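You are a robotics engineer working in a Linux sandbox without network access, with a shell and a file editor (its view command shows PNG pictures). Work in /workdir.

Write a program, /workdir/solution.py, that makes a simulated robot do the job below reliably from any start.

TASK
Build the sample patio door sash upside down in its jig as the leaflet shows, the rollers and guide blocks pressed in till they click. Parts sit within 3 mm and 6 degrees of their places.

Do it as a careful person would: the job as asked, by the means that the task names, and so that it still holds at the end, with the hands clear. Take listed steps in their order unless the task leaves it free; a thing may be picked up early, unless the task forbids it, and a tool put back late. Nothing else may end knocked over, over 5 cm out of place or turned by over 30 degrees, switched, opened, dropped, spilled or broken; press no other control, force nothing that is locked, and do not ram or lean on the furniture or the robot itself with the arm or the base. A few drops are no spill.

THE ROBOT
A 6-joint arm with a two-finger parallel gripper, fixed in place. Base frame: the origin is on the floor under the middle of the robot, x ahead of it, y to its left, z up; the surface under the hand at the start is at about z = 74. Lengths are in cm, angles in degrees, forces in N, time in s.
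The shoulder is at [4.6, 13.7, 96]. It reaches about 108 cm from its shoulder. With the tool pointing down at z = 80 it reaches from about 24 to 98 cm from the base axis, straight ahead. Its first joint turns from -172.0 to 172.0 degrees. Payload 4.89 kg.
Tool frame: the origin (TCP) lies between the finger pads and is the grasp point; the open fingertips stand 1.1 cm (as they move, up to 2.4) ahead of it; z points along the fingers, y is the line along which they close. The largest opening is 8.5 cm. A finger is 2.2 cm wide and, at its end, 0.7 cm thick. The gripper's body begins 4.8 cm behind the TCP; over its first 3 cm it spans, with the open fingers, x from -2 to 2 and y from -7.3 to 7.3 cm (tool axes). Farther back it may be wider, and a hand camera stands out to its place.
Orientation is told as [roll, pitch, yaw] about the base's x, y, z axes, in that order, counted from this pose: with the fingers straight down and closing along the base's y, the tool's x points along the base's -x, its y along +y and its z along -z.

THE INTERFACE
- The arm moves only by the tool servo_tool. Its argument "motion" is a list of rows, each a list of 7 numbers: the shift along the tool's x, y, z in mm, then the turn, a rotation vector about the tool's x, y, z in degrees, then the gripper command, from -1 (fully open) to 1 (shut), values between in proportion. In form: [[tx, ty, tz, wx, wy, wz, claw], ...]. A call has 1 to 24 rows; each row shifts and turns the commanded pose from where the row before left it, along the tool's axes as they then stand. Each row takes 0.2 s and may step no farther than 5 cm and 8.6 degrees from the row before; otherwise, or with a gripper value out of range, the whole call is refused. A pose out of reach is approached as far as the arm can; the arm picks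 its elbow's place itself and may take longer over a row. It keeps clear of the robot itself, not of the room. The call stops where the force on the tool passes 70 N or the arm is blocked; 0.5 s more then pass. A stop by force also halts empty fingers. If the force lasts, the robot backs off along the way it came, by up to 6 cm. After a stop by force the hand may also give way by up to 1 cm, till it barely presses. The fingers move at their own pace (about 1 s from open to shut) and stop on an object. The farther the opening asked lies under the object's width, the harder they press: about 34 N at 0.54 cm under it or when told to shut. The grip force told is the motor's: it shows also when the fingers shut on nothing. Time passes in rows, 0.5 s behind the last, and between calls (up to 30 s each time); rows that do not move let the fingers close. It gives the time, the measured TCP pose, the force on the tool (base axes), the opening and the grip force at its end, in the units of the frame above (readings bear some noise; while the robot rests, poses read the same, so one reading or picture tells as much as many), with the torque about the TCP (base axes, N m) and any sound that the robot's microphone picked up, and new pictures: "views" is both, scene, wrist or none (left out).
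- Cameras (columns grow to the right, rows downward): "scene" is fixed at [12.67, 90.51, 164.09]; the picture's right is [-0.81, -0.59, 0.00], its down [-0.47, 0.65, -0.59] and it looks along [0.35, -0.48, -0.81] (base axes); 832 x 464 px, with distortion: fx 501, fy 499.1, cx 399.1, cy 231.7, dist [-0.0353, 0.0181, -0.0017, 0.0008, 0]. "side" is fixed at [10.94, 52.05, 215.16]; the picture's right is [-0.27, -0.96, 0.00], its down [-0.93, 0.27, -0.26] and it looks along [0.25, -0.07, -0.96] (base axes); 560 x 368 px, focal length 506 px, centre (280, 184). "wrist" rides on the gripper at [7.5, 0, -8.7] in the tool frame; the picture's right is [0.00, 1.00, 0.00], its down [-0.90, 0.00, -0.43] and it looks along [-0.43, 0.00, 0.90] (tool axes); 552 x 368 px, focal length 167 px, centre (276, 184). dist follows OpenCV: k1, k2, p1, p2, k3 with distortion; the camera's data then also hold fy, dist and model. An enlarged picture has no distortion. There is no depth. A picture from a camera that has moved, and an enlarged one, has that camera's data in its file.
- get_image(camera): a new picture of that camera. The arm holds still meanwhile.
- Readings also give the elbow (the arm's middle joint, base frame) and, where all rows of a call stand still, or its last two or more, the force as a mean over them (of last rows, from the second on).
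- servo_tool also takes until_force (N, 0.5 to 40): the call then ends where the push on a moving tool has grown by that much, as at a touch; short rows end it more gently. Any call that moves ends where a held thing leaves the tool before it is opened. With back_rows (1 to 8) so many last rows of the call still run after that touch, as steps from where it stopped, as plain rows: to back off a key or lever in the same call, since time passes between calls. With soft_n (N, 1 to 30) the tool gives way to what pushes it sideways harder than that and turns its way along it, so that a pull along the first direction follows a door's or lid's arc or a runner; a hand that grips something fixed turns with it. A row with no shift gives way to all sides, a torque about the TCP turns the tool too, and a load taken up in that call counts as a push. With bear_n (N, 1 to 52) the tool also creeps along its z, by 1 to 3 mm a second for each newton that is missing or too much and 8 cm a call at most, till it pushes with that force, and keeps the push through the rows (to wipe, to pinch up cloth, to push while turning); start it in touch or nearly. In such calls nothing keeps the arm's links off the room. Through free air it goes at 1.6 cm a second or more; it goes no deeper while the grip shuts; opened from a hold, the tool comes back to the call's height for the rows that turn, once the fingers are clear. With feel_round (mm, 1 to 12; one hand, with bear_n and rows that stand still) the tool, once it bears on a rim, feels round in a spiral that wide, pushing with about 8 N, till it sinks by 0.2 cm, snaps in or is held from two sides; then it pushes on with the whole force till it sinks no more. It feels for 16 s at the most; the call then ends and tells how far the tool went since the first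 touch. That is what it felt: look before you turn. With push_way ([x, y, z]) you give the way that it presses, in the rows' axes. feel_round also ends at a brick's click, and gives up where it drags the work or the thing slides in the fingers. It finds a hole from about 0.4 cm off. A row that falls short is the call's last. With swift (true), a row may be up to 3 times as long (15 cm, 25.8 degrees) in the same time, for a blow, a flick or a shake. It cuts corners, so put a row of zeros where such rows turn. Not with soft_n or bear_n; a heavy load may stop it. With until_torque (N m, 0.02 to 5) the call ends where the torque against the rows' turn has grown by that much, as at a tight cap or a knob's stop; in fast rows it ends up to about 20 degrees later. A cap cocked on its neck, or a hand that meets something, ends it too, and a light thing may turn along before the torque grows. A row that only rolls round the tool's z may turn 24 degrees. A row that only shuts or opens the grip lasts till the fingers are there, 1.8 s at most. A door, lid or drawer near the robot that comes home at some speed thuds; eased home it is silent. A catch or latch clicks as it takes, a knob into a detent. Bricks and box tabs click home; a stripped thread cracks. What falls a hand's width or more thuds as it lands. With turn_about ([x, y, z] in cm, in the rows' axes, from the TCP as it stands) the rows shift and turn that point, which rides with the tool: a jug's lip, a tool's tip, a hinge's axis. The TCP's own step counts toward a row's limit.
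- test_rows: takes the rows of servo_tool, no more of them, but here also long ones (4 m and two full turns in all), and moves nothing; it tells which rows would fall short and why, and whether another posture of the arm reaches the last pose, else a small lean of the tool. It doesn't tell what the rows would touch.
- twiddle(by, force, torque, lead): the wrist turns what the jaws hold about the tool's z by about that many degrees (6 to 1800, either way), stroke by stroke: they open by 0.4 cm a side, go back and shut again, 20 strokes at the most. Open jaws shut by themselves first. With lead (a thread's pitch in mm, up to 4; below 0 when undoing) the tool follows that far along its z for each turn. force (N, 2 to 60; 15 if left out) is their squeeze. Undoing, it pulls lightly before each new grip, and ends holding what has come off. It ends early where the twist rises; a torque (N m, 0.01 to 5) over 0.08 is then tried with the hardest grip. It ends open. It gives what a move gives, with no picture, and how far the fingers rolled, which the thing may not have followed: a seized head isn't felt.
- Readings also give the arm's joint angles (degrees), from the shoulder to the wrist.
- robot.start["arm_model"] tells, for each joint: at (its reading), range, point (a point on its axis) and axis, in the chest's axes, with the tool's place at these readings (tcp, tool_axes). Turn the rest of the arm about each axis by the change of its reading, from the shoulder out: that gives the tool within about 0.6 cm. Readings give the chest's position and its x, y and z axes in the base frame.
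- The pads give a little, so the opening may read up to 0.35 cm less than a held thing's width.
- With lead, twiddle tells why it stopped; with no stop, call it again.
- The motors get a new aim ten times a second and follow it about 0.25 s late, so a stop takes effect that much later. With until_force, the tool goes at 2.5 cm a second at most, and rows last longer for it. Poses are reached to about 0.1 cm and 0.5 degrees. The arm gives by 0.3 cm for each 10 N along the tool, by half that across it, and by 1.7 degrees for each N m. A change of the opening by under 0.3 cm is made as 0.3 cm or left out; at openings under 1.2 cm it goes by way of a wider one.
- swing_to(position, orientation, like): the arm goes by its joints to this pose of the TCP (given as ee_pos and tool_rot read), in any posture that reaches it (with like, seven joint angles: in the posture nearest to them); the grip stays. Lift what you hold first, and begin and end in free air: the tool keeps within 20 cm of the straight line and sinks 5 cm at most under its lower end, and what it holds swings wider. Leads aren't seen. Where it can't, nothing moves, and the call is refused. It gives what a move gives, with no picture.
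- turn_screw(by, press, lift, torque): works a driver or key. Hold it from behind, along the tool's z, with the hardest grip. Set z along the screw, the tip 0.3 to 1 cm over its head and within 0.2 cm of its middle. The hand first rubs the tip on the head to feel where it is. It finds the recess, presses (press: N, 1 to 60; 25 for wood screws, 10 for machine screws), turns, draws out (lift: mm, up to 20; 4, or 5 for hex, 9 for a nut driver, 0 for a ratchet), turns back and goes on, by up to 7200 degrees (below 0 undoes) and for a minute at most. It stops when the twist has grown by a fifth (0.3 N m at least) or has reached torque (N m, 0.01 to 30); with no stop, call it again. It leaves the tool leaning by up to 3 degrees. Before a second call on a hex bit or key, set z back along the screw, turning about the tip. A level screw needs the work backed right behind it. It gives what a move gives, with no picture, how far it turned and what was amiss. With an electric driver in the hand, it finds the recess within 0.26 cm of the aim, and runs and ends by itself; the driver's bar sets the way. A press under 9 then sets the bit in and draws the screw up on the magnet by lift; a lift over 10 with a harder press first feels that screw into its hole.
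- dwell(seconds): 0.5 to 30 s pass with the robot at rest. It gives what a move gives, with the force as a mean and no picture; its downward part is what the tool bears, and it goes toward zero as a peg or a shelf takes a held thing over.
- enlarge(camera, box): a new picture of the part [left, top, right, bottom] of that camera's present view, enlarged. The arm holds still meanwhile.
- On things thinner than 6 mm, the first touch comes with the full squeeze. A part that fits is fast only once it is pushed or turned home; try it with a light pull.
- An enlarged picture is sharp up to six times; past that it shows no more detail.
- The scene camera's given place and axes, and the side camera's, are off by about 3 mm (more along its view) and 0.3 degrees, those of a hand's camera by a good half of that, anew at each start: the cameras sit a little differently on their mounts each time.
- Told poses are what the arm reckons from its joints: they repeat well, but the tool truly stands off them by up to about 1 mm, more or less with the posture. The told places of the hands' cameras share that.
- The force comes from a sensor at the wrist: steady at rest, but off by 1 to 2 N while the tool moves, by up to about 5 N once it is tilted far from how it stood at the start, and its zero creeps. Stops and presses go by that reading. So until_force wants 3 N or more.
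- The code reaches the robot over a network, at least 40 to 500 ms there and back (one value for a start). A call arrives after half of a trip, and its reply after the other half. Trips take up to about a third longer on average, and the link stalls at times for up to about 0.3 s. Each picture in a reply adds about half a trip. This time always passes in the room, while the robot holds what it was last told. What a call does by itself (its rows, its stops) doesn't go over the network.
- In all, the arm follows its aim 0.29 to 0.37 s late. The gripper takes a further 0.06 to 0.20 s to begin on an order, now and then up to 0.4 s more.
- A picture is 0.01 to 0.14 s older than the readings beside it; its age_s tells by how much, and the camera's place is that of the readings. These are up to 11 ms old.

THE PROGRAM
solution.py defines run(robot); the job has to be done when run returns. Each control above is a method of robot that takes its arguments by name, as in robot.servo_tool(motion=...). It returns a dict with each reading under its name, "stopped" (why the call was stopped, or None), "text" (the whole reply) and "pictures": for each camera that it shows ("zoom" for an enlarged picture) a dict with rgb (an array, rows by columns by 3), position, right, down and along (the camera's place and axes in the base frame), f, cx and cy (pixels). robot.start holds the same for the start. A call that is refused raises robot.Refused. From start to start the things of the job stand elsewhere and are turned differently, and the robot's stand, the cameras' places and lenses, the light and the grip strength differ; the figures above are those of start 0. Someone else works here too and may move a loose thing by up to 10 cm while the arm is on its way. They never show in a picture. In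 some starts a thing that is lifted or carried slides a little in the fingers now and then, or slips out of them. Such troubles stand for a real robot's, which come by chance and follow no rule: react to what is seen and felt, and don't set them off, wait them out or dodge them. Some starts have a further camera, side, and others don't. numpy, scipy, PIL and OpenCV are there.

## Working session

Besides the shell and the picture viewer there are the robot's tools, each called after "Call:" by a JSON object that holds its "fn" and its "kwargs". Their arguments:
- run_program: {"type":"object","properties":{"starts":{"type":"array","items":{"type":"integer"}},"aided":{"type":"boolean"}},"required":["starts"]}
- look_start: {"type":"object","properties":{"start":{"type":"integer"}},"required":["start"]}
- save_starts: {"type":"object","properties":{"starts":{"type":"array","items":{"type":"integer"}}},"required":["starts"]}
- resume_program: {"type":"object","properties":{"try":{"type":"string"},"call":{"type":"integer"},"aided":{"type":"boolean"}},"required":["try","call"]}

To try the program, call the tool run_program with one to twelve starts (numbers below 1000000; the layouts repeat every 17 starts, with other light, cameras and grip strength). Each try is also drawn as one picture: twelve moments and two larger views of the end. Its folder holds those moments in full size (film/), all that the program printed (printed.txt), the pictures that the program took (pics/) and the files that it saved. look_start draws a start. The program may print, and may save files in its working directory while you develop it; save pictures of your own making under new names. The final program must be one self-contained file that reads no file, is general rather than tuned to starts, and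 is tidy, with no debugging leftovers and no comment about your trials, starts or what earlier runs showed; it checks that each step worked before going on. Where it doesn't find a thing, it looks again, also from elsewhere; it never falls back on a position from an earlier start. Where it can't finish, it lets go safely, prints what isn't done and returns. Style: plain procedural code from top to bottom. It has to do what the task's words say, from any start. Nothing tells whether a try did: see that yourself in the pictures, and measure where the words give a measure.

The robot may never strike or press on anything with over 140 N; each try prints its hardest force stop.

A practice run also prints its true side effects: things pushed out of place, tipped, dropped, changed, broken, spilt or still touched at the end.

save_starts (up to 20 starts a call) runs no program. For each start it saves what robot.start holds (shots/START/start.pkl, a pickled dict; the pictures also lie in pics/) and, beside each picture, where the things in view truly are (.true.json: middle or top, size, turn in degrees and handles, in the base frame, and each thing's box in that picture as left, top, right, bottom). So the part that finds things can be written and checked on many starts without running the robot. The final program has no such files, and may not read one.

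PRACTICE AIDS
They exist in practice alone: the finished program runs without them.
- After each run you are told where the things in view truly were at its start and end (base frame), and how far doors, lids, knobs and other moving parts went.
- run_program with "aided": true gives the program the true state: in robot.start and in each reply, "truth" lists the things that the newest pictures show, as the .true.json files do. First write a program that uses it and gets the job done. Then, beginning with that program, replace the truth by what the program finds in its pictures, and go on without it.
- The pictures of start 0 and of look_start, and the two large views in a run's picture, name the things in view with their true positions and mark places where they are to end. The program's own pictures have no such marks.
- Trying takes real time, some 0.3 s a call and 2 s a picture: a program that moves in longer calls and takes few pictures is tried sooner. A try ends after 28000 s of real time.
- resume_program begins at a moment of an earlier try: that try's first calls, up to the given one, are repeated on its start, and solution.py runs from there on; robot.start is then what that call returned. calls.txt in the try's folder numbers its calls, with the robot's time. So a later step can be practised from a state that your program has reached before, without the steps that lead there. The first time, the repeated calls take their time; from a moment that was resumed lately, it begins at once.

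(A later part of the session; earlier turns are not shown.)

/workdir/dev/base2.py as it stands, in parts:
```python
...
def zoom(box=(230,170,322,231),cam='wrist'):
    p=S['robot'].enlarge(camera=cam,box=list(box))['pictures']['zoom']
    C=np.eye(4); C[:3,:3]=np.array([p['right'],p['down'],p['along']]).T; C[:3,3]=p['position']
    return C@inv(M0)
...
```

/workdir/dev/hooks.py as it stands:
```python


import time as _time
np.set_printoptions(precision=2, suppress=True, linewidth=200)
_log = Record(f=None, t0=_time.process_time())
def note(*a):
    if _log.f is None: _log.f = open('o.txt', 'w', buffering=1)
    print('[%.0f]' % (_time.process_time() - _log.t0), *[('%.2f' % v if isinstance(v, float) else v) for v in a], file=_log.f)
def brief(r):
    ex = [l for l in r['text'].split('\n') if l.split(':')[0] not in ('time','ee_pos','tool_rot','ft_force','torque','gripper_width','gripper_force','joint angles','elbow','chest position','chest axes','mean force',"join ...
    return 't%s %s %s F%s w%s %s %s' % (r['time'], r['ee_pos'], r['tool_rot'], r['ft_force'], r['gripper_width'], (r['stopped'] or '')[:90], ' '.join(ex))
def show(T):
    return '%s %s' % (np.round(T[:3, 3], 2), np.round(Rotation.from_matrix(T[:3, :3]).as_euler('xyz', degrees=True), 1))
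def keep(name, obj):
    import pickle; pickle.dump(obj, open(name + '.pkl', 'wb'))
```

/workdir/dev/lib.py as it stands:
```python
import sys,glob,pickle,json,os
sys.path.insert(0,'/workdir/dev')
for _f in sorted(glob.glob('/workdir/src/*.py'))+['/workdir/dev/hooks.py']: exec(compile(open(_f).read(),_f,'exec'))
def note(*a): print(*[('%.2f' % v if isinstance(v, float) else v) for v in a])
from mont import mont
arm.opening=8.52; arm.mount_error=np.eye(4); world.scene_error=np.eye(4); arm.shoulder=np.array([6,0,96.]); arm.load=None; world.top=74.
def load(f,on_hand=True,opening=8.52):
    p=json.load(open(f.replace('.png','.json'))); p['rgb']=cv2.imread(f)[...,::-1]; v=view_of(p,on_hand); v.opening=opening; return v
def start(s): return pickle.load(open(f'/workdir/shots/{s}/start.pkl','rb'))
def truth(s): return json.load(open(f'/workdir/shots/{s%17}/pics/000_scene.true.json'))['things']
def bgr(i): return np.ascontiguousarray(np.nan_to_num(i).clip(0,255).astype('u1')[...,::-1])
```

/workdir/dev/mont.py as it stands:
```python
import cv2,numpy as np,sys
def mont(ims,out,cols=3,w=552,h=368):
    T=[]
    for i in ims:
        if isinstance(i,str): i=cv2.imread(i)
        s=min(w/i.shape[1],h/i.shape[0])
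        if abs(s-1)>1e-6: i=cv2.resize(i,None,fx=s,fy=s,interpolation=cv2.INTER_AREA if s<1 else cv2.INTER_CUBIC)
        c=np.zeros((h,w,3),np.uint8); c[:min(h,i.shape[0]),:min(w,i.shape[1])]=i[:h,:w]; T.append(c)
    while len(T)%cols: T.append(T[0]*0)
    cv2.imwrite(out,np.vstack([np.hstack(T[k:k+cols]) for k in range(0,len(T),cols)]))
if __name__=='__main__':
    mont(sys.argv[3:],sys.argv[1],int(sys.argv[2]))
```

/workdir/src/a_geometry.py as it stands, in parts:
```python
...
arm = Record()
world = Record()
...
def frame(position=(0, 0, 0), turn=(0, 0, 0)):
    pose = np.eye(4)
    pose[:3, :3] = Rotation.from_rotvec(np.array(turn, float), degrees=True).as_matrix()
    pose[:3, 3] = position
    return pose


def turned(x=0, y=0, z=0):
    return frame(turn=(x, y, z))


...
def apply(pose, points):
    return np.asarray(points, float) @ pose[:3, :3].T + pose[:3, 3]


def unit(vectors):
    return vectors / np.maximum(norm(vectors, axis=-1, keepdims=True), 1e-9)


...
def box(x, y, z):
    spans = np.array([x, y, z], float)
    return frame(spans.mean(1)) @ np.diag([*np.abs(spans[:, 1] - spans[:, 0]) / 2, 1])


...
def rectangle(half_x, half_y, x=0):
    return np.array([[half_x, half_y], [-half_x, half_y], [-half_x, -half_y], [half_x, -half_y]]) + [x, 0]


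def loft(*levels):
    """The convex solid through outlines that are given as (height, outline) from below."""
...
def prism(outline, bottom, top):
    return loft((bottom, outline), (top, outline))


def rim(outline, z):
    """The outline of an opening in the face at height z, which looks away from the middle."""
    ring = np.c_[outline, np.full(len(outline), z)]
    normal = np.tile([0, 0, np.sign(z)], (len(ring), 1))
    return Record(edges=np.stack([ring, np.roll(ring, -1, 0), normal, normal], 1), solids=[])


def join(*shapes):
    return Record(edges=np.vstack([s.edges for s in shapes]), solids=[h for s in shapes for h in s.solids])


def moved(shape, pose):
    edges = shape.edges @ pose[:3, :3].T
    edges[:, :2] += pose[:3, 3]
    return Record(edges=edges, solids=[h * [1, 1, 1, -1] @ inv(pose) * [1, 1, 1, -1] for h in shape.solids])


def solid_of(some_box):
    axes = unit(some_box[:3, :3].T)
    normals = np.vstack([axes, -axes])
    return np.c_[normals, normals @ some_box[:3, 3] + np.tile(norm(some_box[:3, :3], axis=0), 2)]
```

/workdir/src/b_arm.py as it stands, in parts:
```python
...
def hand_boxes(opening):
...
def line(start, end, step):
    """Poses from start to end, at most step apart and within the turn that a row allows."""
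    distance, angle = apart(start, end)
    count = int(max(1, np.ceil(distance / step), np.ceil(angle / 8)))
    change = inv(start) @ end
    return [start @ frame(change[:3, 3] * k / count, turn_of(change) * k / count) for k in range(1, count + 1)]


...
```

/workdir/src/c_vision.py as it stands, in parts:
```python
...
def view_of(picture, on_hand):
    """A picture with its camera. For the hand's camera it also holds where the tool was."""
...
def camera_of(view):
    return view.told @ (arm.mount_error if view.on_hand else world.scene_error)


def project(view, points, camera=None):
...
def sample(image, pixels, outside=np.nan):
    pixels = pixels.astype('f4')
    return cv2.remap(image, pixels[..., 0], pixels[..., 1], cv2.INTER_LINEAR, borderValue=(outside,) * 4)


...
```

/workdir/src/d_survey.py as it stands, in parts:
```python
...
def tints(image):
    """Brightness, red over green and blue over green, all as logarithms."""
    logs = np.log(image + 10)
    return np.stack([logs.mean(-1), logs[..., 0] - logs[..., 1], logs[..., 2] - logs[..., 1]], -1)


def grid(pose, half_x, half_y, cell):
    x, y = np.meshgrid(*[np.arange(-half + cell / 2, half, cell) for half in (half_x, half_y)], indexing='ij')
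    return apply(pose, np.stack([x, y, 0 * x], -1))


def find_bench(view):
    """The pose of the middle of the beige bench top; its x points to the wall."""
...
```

View /workdir/pics/m1.png

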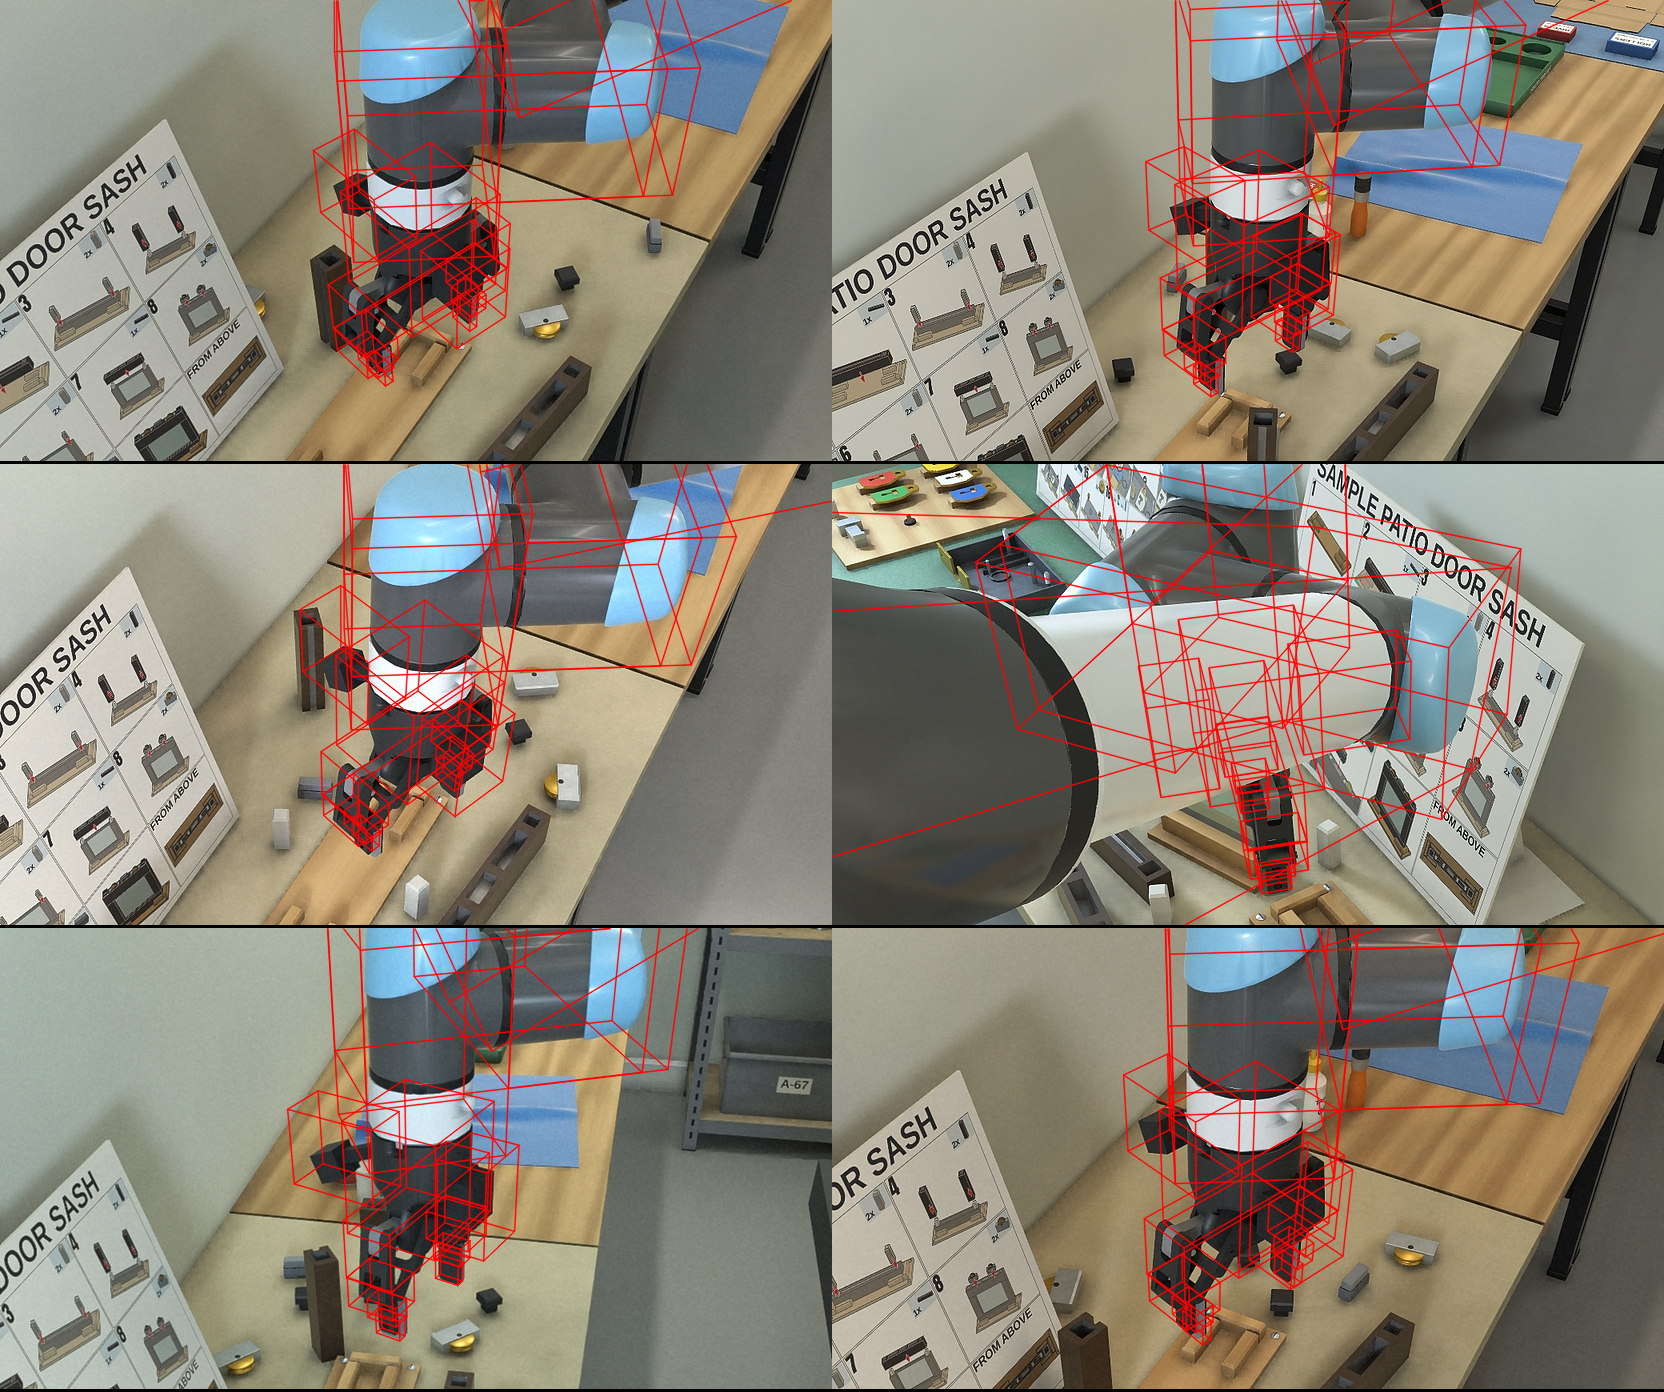

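```bash
cd /workdir; cat > src/a_parts.py <<'E'


# ---------------------------------------------------------------- the things of the job
# A part's frame lies in its middle, with z up as it stands in the jig.

HALF_TURN = [turned(z=0), turned(z=180)]
QUARTER_TURNS = [turned(z=90 * k) for k in range(4)]
SOCKET = 9.9
ROLLER_POCKET = 5.5


def kind_of(name, size, shape, colour, alike, boxes=None):
    half = np.array(size) / 2
    whole = [box(*zip(-half, half))]
    return Record(name=name, half=half, shape=shape, colour=colour, alike=alike, boxes=np.array(boxes or whole))


def rail_shape(half_height, *openings):
    sockets = [rectangle(0.83, 0.83, x) for x in (-SOCKET, SOCKET)] + [rectangle(8.83, 0.36)]
    grooved = -half_height if openings else half_height
    return join(prism(rectangle(11.5, 1.3), -half_height, half_height),
                *[rim(outline, grooved) for outline in sockets], *[rim(outline, half_height) for outline in openings])


def stile_shape():
    notch = [[1.6, -0.365], [1.1, -0.365], [1.1, 0.365], [1.6, 0.365]]
    shape = join(prism(np.vstack([rectangle(1.6, 1.3), notch]), -6, 6), *[rim(rectangle(0.83, 0.83), z) for z in (-6, 6)])
    shape.solids = prism(rectangle(1.6, 1.3), -6, 6).solids
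    return shape


def pane_shape():
    shape = join(prism(rectangle(8.7, 6.7), -0.3, 0.3), *[rim(rectangle(7.9, 5.9), z) for z in (-0.3, 0.3)])
    shape.solids = []
    return moved(shape, turned(x=90))


def roller_shape():
    angles = np.radians(np.arange(0, 360, 20))
    wheel = prism(1.72 * np.c_[np.cos(angles), np.sin(angles)], -0.42, 0.42)
    wheel.edges = wheel.edges[:2 * len(angles)]
    return join(prism(rectangle(2.5, 0.7), -1.85, 0.45), moved(wheel, frame((0, 0, 0.13), (90, 0, 0))))


def jig_shape():
    def block(half_x, half_y, x, y):
        return moved(loft((0.8, rectangle(half_x, half_y)), (2.15, rectangle(half_x, half_y)),
                          (2.45, rectangle(half_x - 0.2, half_y - 0.2))), frame((x, y, 0)))
    return join(prism(rectangle(14, 4.45), 0, 0.8), *[block(0.71, 2.7, 12.29 * x, 0) for x in (-1, 1)],
                *[block(2.5, 0.7, 8.835 * x, 2.05 * y) for x in (-1, 1) for y in (-1, 1)])


HEAD_RAIL = kind_of('head rail', (23, 2.6, 3.2), rail_shape(1.6), 'dark', HALF_TURN)
ROLLER_RAIL = kind_of('roller rail', (23, 2.6, 4.4), rail_shape(
    2.2, rectangle(1.83, 0.73), *[rectangle(0.71, 0.71, x) for x in (-SOCKET, SOCKET)],
    *[rectangle(2.53, 0.73, x) for x in (-ROLLER_POCKET, ROLLER_POCKET)]), 'dark', HALF_TURN)
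PEG = kind_of('corner peg', (1.6, 1.6, 5), loft(
    (-2.5, rectangle(0.64, 0.64)), (-2.22, rectangle(0.8, 0.8)), (2.22, rectangle(0.8, 0.8)), (2.5, rectangle(0.64, 0.64))),
    'grey', QUARTER_TURNS + [turn @ turned(x=180) for turn in QUARTER_TURNS])
STILE = kind_of('stile', (3.2, 2.6, 12), stile_shape(), 'dark', [turned(), turned(x=180)])
PANE = kind_of('pane', (17.4, 0.6, 13.4), pane_shape(), 'dark', HALF_TURN + [turn @ turned(x=180) for turn in HALF_TURN])
ROLLER = kind_of('roller', (5, 1.4, 3.7), roller_shape(), 'grey', HALF_TURN)
GUIDE = kind_of('guide block', (2.2, 2.2, 2.2), join(prism(rectangle(0.68, 0.68), -1.1, 0.1), loft(
    (0.1, rectangle(1.1, 1.1)), (0.87, rectangle(1.1, 1.1)), (1.1, rectangle(0.97, 0.97)))), 'dark', QUARTER_TURNS)
SEAL = kind_of('dust seal', (3.6, 1.4, 2.4), join(
    prism(rectangle(1.8, 0.7), -1.2, 0), prism(rectangle(1.67, 0.57), 0, 1.15)), 'grey', HALF_TURN)
JIG = kind_of('jig', (28, 8.9, 2.45), jig_shape(), 'wood', HALF_TURN, [
    box((-14, 14), (-4.45, 4.45), (0, 0.8)), box((6.3, 13), (-2.75, 2.75), (0, 2.45)), box((-13, -6.3), (-2.75, 2.75), (0, 2.45))])
E
cat >> src/c_vision.py <<'E'


# ---------------------------------------------------------------- fitting shapes to edges

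def hidden(points, eye, solids):
    covered = np.zeros(len(points), bool)
    for solid in solids:
        here, there = points @ solid[:, :3].T - solid[:, 3], solid[:, :3] @ eye - solid[:, 3]
        cross = here / np.where(np.abs(here - there) < 1e-9, 1e-9, here - there)
        enter = np.where(here > 0, np.where(there > 0, 2, cross), 0).max(1)
        leave = np.where((here <= 0) & (there > 0), cross, 1).min(1)
        covered |= enter < leave
    return covered


def blockers(view, *ignored):
    """The solids that may hide something in a view: the fingers and the other things."""
    boxes = [view.tool @ b for b in hand_boxes(view.opening)[4:]] if view.on_hand else []
    boxes += [t.pose @ b for t in world.things for b in t.kind.boxes
              if t.kind is not PANE and t is not arm.load and not any(t is other for other in ignored)]
    return [solid_of(b) for b in boxes]


def edge_profiles(view, camera, shape, pose, reach, solids):
    """Spots on the visible edges of a shape, and the picture's contrast across each, within reach."""
    eye = apply(inv(pose), camera[:3, 3])
    scale = view.focal[0] / max((pose[:3, 3] - camera[:3, 3]) @ camera[:3, 2], 5)
    start, end, face, other_face = shape.edges.transpose(1, 0, 2)
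    counts = np.maximum(1, np.round(norm(end - start, axis=1) * scale / 7)).astype(int)
    edge = np.repeat(np.arange(len(counts)), counts)
    piece = (end - start)[edge] / counts[edge, None]
    spots = start[edge] + piece * (np.arange(len(edge)) - np.repeat(np.cumsum(counts) - counts, counts) + 0.5)[:, None]
    rays = unit(eye - spots)
    pixels = project(view, apply(pose, spots), camera)
    along = project(view, apply(pose, spots + 0.4 * piece), camera) - pixels
    seen = np.maximum((rays * face[edge]).sum(1), (rays * other_face[edge]).sum(1)) > 0.03
    seen &= ((pixels > 4) & (pixels < np.array(view.image.shape[1::-1]) - 5)).all(1) & (norm(along, axis=1) > 0.6)
    outside = (spots + 0.02 * (face + other_face)[edge])[seen]
    seen[seen] = ~hidden(outside, eye, shape.solids) & ~hidden(apply(pose, outside), camera[:3, 3], solids)
    if not seen.any():
        return None
    pixels, along = pixels[seen], along[seen]
    across = unit(along)[:, ::-1] * [1, -1]
    reach = max(reach * scale, 1.5)
    offsets = np.arange(-np.ceil(reach) - 3, np.ceil(reach) + 3.1, 0.5)
    strip = (pixels[:, None, None] + offsets[:, None, None] * across[:, None, None]
             + np.linspace(-1, 1, 5)[:, None] * along[:, None, None])
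    strip = np.clip(strip, 0, np.array(view.image.shape[1::-1]) - 1.01).reshape(len(pixels), -1, 2)
    colours = sample(view.image, strip, 0).reshape(len(pixels), -1, 5, 3).mean(2)
    contrast = 2 * norm(gaussian_filter1d(colours, 1.6, axis=1, order=1), axis=2)
    return Record(spots=spots[seen], pixels=pixels, across=across, offsets=offsets, contrast=contrast, reach=reach)


def match_edges(view, camera, shape, pose, reach, solids):
    """Adds to the profiles where the nearest clear edge of the picture lies, and how sure that is."""
    found = edge_profiles(view, camera, shape, pose, reach, solids)
    if found is None:
        return None
    contrast, offsets = found.contrast, found.offsets[1:-1]
    peaks = (contrast[:, 1:-1] >= contrast[:, :-2]) & (contrast[:, 1:-1] > contrast[:, 2:]) & (np.abs(offsets) <= found.reach)
    scores = peaks * contrast[:, 1:-1] ** 0.6 * np.exp(-1.2 * (offsets / found.reach) ** 2)
    best, rows = scores.argmax(1), np.arange(len(scores))
    before, peak, after = (contrast[rows, best + k] for k in range(3))
    offset = offsets[best] + 0.25 * (before - after) / np.minimum(before - 2 * peak + after, -1e-6)
    found.weight = (scores.max(1) > 0) * peak ** 2 / (peak ** 2 + 5 ** 2)
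    found.pixels = found.pixels + np.where(found.weight > 0, offset, 0)[:, None] * found.across
    return found


def fit_edges(layout, spread, reaches):
    """Finds the values that make shapes fit the edges in pictures.

    layout(values) lists (view, camera, shape, pose, hiding solids); spread is how far each
    value may be from zero. Gives the values and the share of the edges that then fit.
    """
    spread = np.array(spread, float)
    values = np.zeros(len(spread))
    for reach in reaches:
        matches = [match_edges(*item[:4], reach, item[4]) for item in layout(values)]
        if not any(matches):
            return values, 0.0

        def misses(trial):
            return np.concatenate([((project(view, apply(pose, m.spots), camera) - m.pixels) * m.across).sum(1)
                                   for (view, camera, _, pose, _), m in zip(layout(trial), matches) if m])

        sure = np.concatenate([m.weight for m in matches if m])
        tolerance = np.concatenate([np.full(len(m.weight), max(0.2 * m.reach, 0.5)) for m in matches if m])
        miss = misses(values)
        slopes = np.stack([(misses(values + 1e-3 * d) - miss) / 1e-3 for d in np.eye(len(values))], 1)
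        change = 0 * values
        for widen in (4, 3, 2, 1, 1, 1, 1):
            weight = sure / (1 + ((miss + slopes @ change) / (widen * tolerance)) ** 2)
            change = -np.linalg.solve(slopes.T @ (slopes * weight[:, None]) + np.diag(spread ** -2),
                                      slopes.T @ (weight * miss) + values / spread ** 2)
        values = values + change
    return values, float(np.mean(sure * np.exp(-(miss + slopes @ change) ** 2 / 2)))


def fit_pose(thing, pose, views, spread, reaches):
    """Refines the pose of a thing; spread is its freedom along and about the room's axes."""
    solids = [blockers(view, thing) for view in views]
    free = np.nonzero(spread)[0]

    def placed(values):
        full = np.zeros(6)
        full[free] = values
        return frame(pose[:3, 3] + full[:3], full[3:]) @ frame(-pose[:3, 3]) @ pose

    values, quality = fit_edges(
        lambda values: [(v, camera_of(v), thing.kind.shape, placed(values), s) for v, s in zip(views, solids)],
        np.array(spread)[free], reaches)
    return placed(values), quality
E
cat >> dev/lib.py <<'E'
def zooms(d): return [load(f) for f in sorted(glob.glob(d+'/pics/*zoom.png')) if abs(json.load(open(f.replace('.png','.json')))['position'][2]-74)<62]
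def drawbox(im,v,B,col=(0,0,255),k=1):
    C=np.array(list(itertools.product((-1,1),repeat=3)),float); uv=(project(v,apply(B,C))+.5)*k-.5
    for i in range(8):
        for j in range(i):
            if np.abs(C[i]-C[j]).sum()==2: cv2.line(im,tuple((uv[i]*16).astype(int)),tuple((uv[j]*16).astype(int)),col,1,cv2.LINE_AA,4)
def draw(v,items,k=2,crop=None,gain=1):
    im=cv2.resize(bgr(255*(v.image/255)**(1/gain)),None,fx=k,fy=k,interpolation=cv2.INTER_CUBIC); P=[]
    for s,T in items:
        m=edge_profiles(v,camera_of(v),s,T,.1,[])
        if not m: continue
        for p,a in zip(m.pixels,m.across):
            t=a[::-1]*[1,-1]*1.2; P.append(p)
            cv2.line(im,*[tuple(np.round(((q+.5)*k-.5)*16).astype(int)) for q in (p-t,p+t)],(0,0,255),1,cv2.LINE_AA,4)
    if crop and P:
        lo=np.maximum((np.min(P,0)-crop)*k,0).astype(int); hi=((np.max(P,0)+crop)*k).astype(int); im=im[lo[1]:hi[1],lo[0]:hi[0]]
    return im
world.things=[]
STARTS=(17,1,2,3,5,6,9,11,12,13,32)
E
cat > dev/t2.py <<'E'
exec(open('/workdir/dev/lib.py').read())
ims=[]
for s in (17,5,9,11,13,32):
    V=zooms(f'runs/013_start{s}'); B=find_bench(view_of(start(s%17)['pictures']['scene'],False))
    v=V[4]; t=tints(cv2.GaussianBlur(v.image,(0,0),1)); ref=np.nanmedian(sample(t,project(v,grid(B,22,40,1))).reshape(-1,3),0); d=t-ref
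    ims+=[bgr(v.image),bgr(128+d[...,[2,2,2]]*500),bgr(128+d[...,[1,1,1]]*500)]
mont(ims,'pics/m1.png',3,500,333)
E
python3 dev/t2.py
```

```text
bench 1.10 [62. 43. 74.] [0. 0. 0.]
bench 1.16 [76. 49. 74.] [0. 0. 0.]
bench 1.09 [66. 37. 74.] [0. 0. 0.]
bench 1.05 [71. 43. 74.] [0. 0. 0.]
bench 0.95 [72. 47. 74.] [0. 0. 0.]
bench 1.04 [80. 32. 74.] [0. 0. 0.]
```

View /workdir/pics/m1.png

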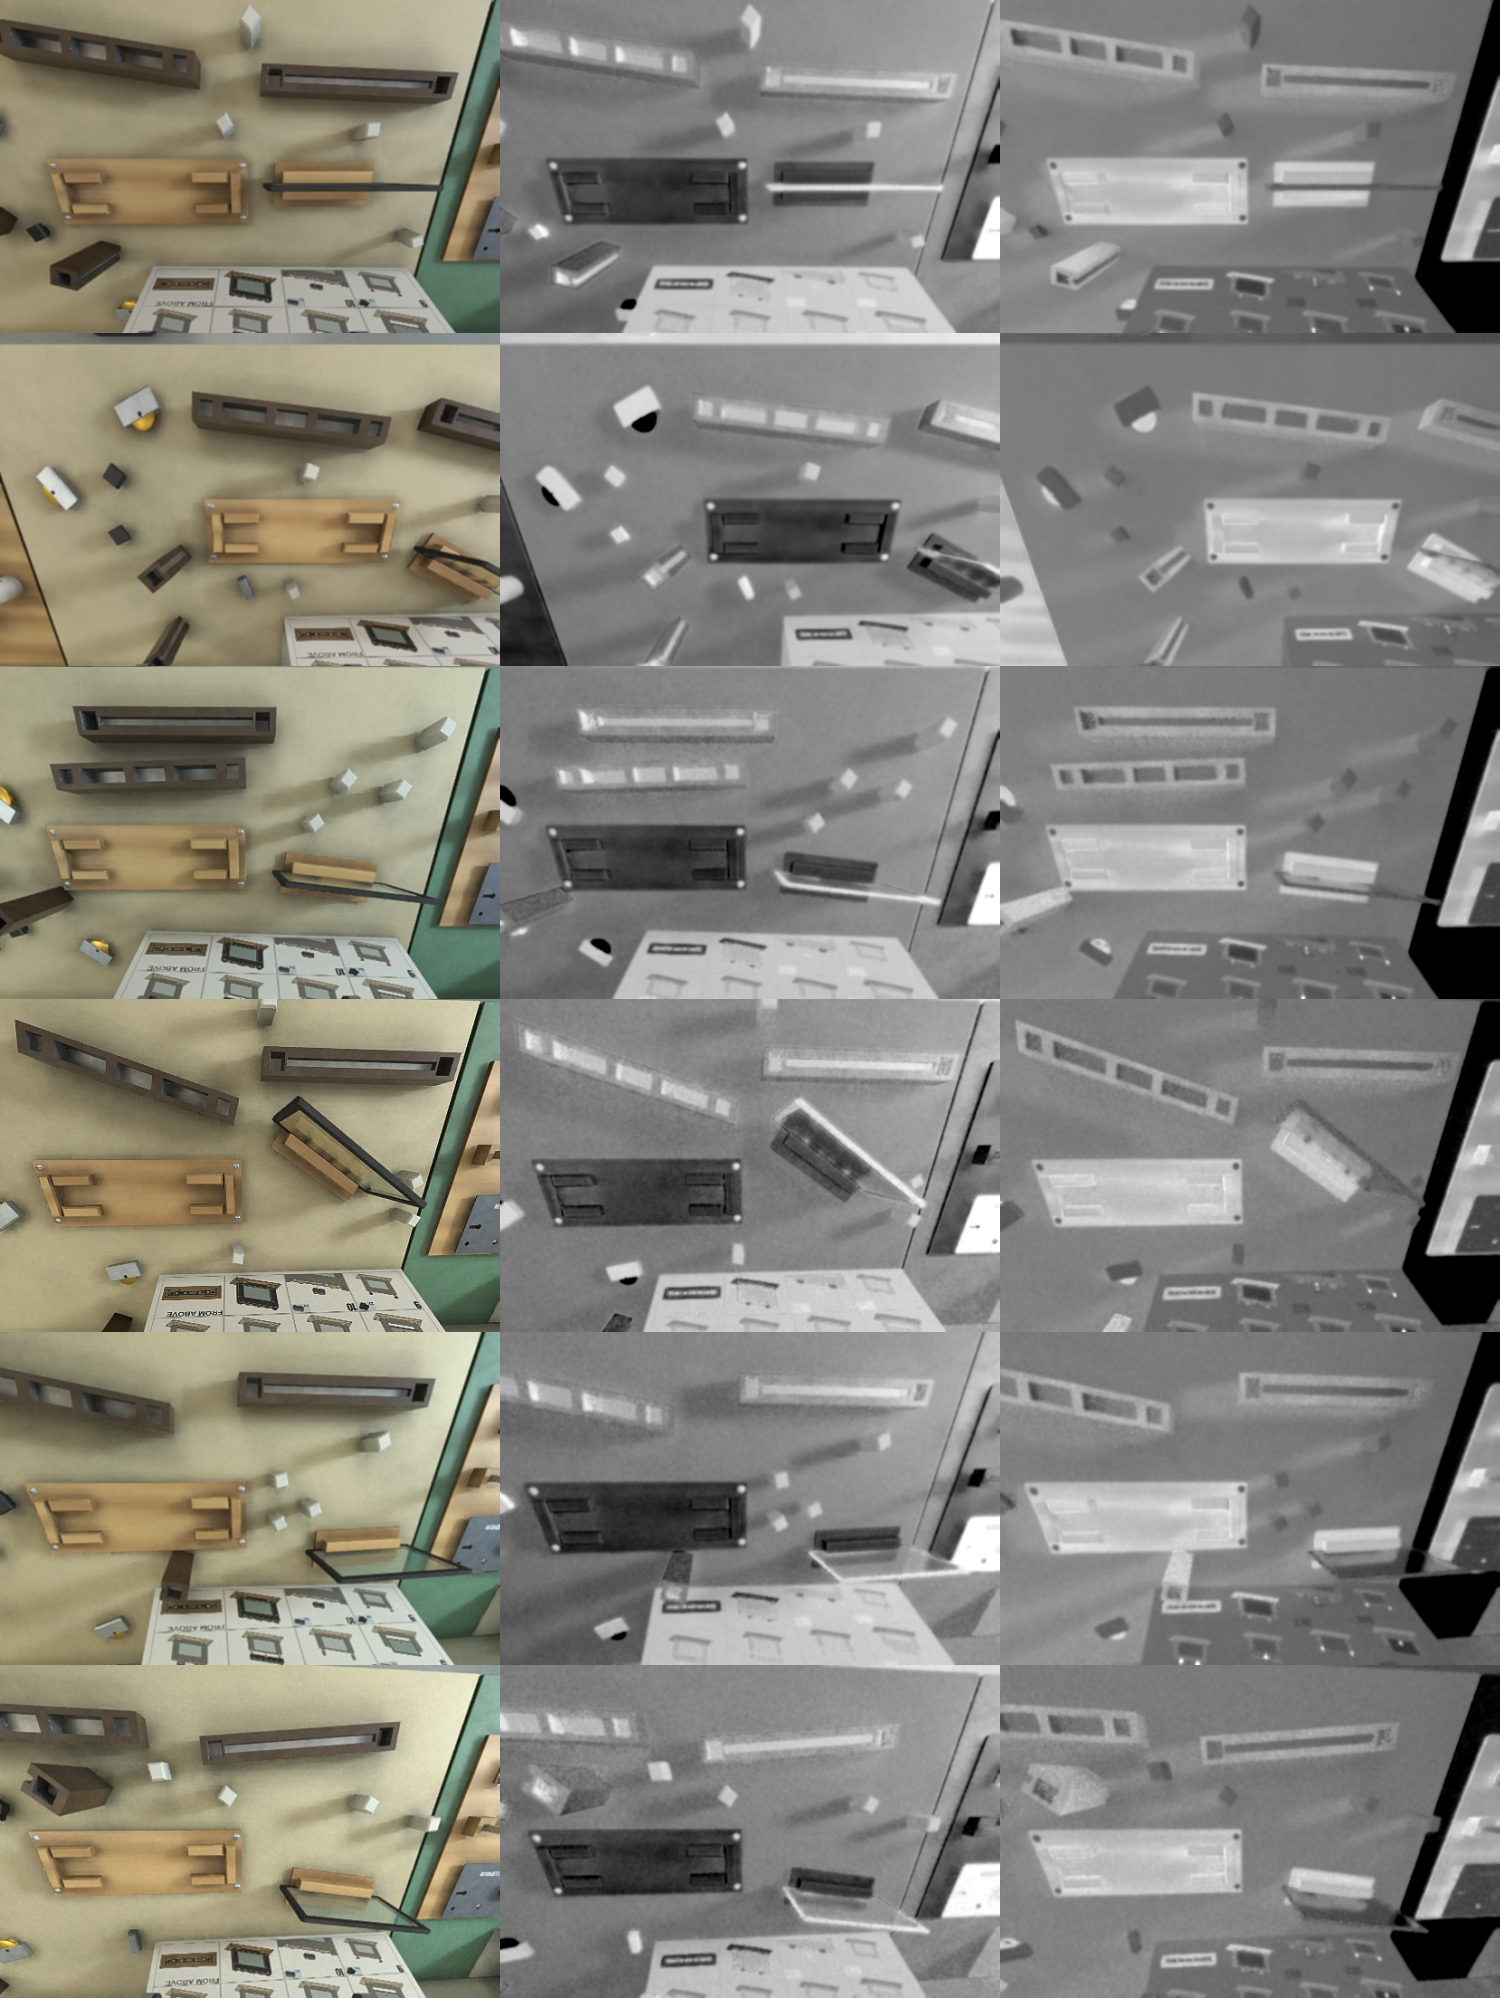

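```bash
cd /workdir; cat > dev/t2.py <<'E'
exec(open('/workdir/dev/lib.py').read())
def holder(p):
    return join(prism(rectangle(p[0],p[1]),0,p[2]),*[moved(prism(rectangle(p[3],p[4]),p[2],p[5]),frame((0,s*p[6],0))) for s in (-1,1)])
def shapefit(make,p0,sp,T0,V,reaches,spT=(.5,.5,0,0,0,2)):
    p=np.array(p0,float); T=T0
    for reach in reaches:
        sh=make(p); M=[match_edges(v,camera_of(v),sh,T,reach,[]) for v in V]
        A=sh.edges; ids=[]
        for m in M:
            if not m: ids.append(None); continue
            d=A[:,1]-A[:,0]; t=((m.spots[:,None]-A[:,0])*d).sum(-1)/(d*d).sum(-1); e=(norm(A[:,0]+t[...,None]*d-m.spots[:,None],axis=-1)+(t<0)+(t>1)).argmin(1); ids.append((e,t[np.arange(len(e)),e]))
        def f(x):
            E=make(p+x[6:]).edges; U=T@frame(x[:3],x[3:6])
            return np.concatenate([((project(v,apply(U,E[i[0],0]+i[1][:,None]*(E[i[0],1]-E[i[0],0])))-m.pixels)*m.across).sum(1) for v,m,i in zip(V,M,ids) if m])
        n=6+len(p); w0=np.concatenate([m.weight for m in M if m]); r=f(np.zeros(n)); J=np.stack([(f(d*1e-3)-r)/1e-3 for d in np.eye(n)],1); x=np.zeros(n); sg=np.r_[spT,sp]+1e-5
        for k in (4,2,1,1,1):
            w=w0/(1+((r+J@x)/(k*.6))**2); x=-np.linalg.solve(J.T@(J*w[:,None])+np.diag(sg**-2),J.T@(w*r))
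        p=p+x[6:]; T=T@frame(x[:3],x[3:6])
    return p,T,np.mean(w0*np.exp(-(r+J@x)**2/2))
if __name__=='__main__':
  ims=[]
  for s,h,l in ((17,(57.4,67.4,-90),(76.4,61.9,-90)),(6,(56.8,67,-70),(76,62.3,-93)),(11,(63.8,68,-122),(87.7,63.5,-90))):
    V=zooms(f'runs/013_start{s}')
    p,T,q=shapefit(holder,[6,2.7,.8,6,.5,3,.95],[.3]*7,frame((*h[:2],74),(0,0,h[2])),V,[.6,.4,.3,.2,.2]); print(p,show(T),q)
    ims.append(draw(V[6],[(holder(p),T)],4,15))
    leaf=lambda p:moved(prism(rectangle(p[0],p[1]),-.15,.15),turned(x=90-p[2]))
    sv=view_of(start(s%17)['pictures']['scene'],False); sd=view_of(start(s%17)['pictures']['side'],False)
    p,T,q=shapefit(leaf,[21,15,14],[1,1,3],frame((*l[:2],88.7),(0,0,l[2])),V+[sv,sd],[2,1.5,1,.6,.4],(.5,.5,.3,0,0,2)); print(p,show(T),q)
    ims.append(draw(sv,[(leaf(p),T)],2,25))
  mont(ims[::2]+ims[1::2],'pics/m1.png',3,500,333)
E
python3 dev/t2.py
```

```text
[5.86 3.   0.7  5.99 0.7  2.9  1.08] [57.47 67.46 74.  ] [ -0.   0. -90.] 0.5762996725484434
[21.   13.72 16.4 ] [74.89 61.87 90.51] [  0.   -0.  -90.1] 0.5972510828538483
[6.35 3.04 1.   6.18 0.67 2.84 1.1 ] [56.66 67.03 74.  ] [  0.   -0.  -70.2] 0.7053690019039478
[20.42 14.59 12.24] [74.61 61.8  89.17] [ -0.   -0.  -91.7] 0.4103352905559753
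[5.95 2.7  0.12 5.98 0.68 2.97 1.09] [63.93 68.14 74.  ] [  -0.    -0.  -122.1] 0.6016916021708486
[21.02 13.78 15.9 ] [86.27 63.54 90.37] [ -0.   -0.  -90.1] 0.6182208660653085
```

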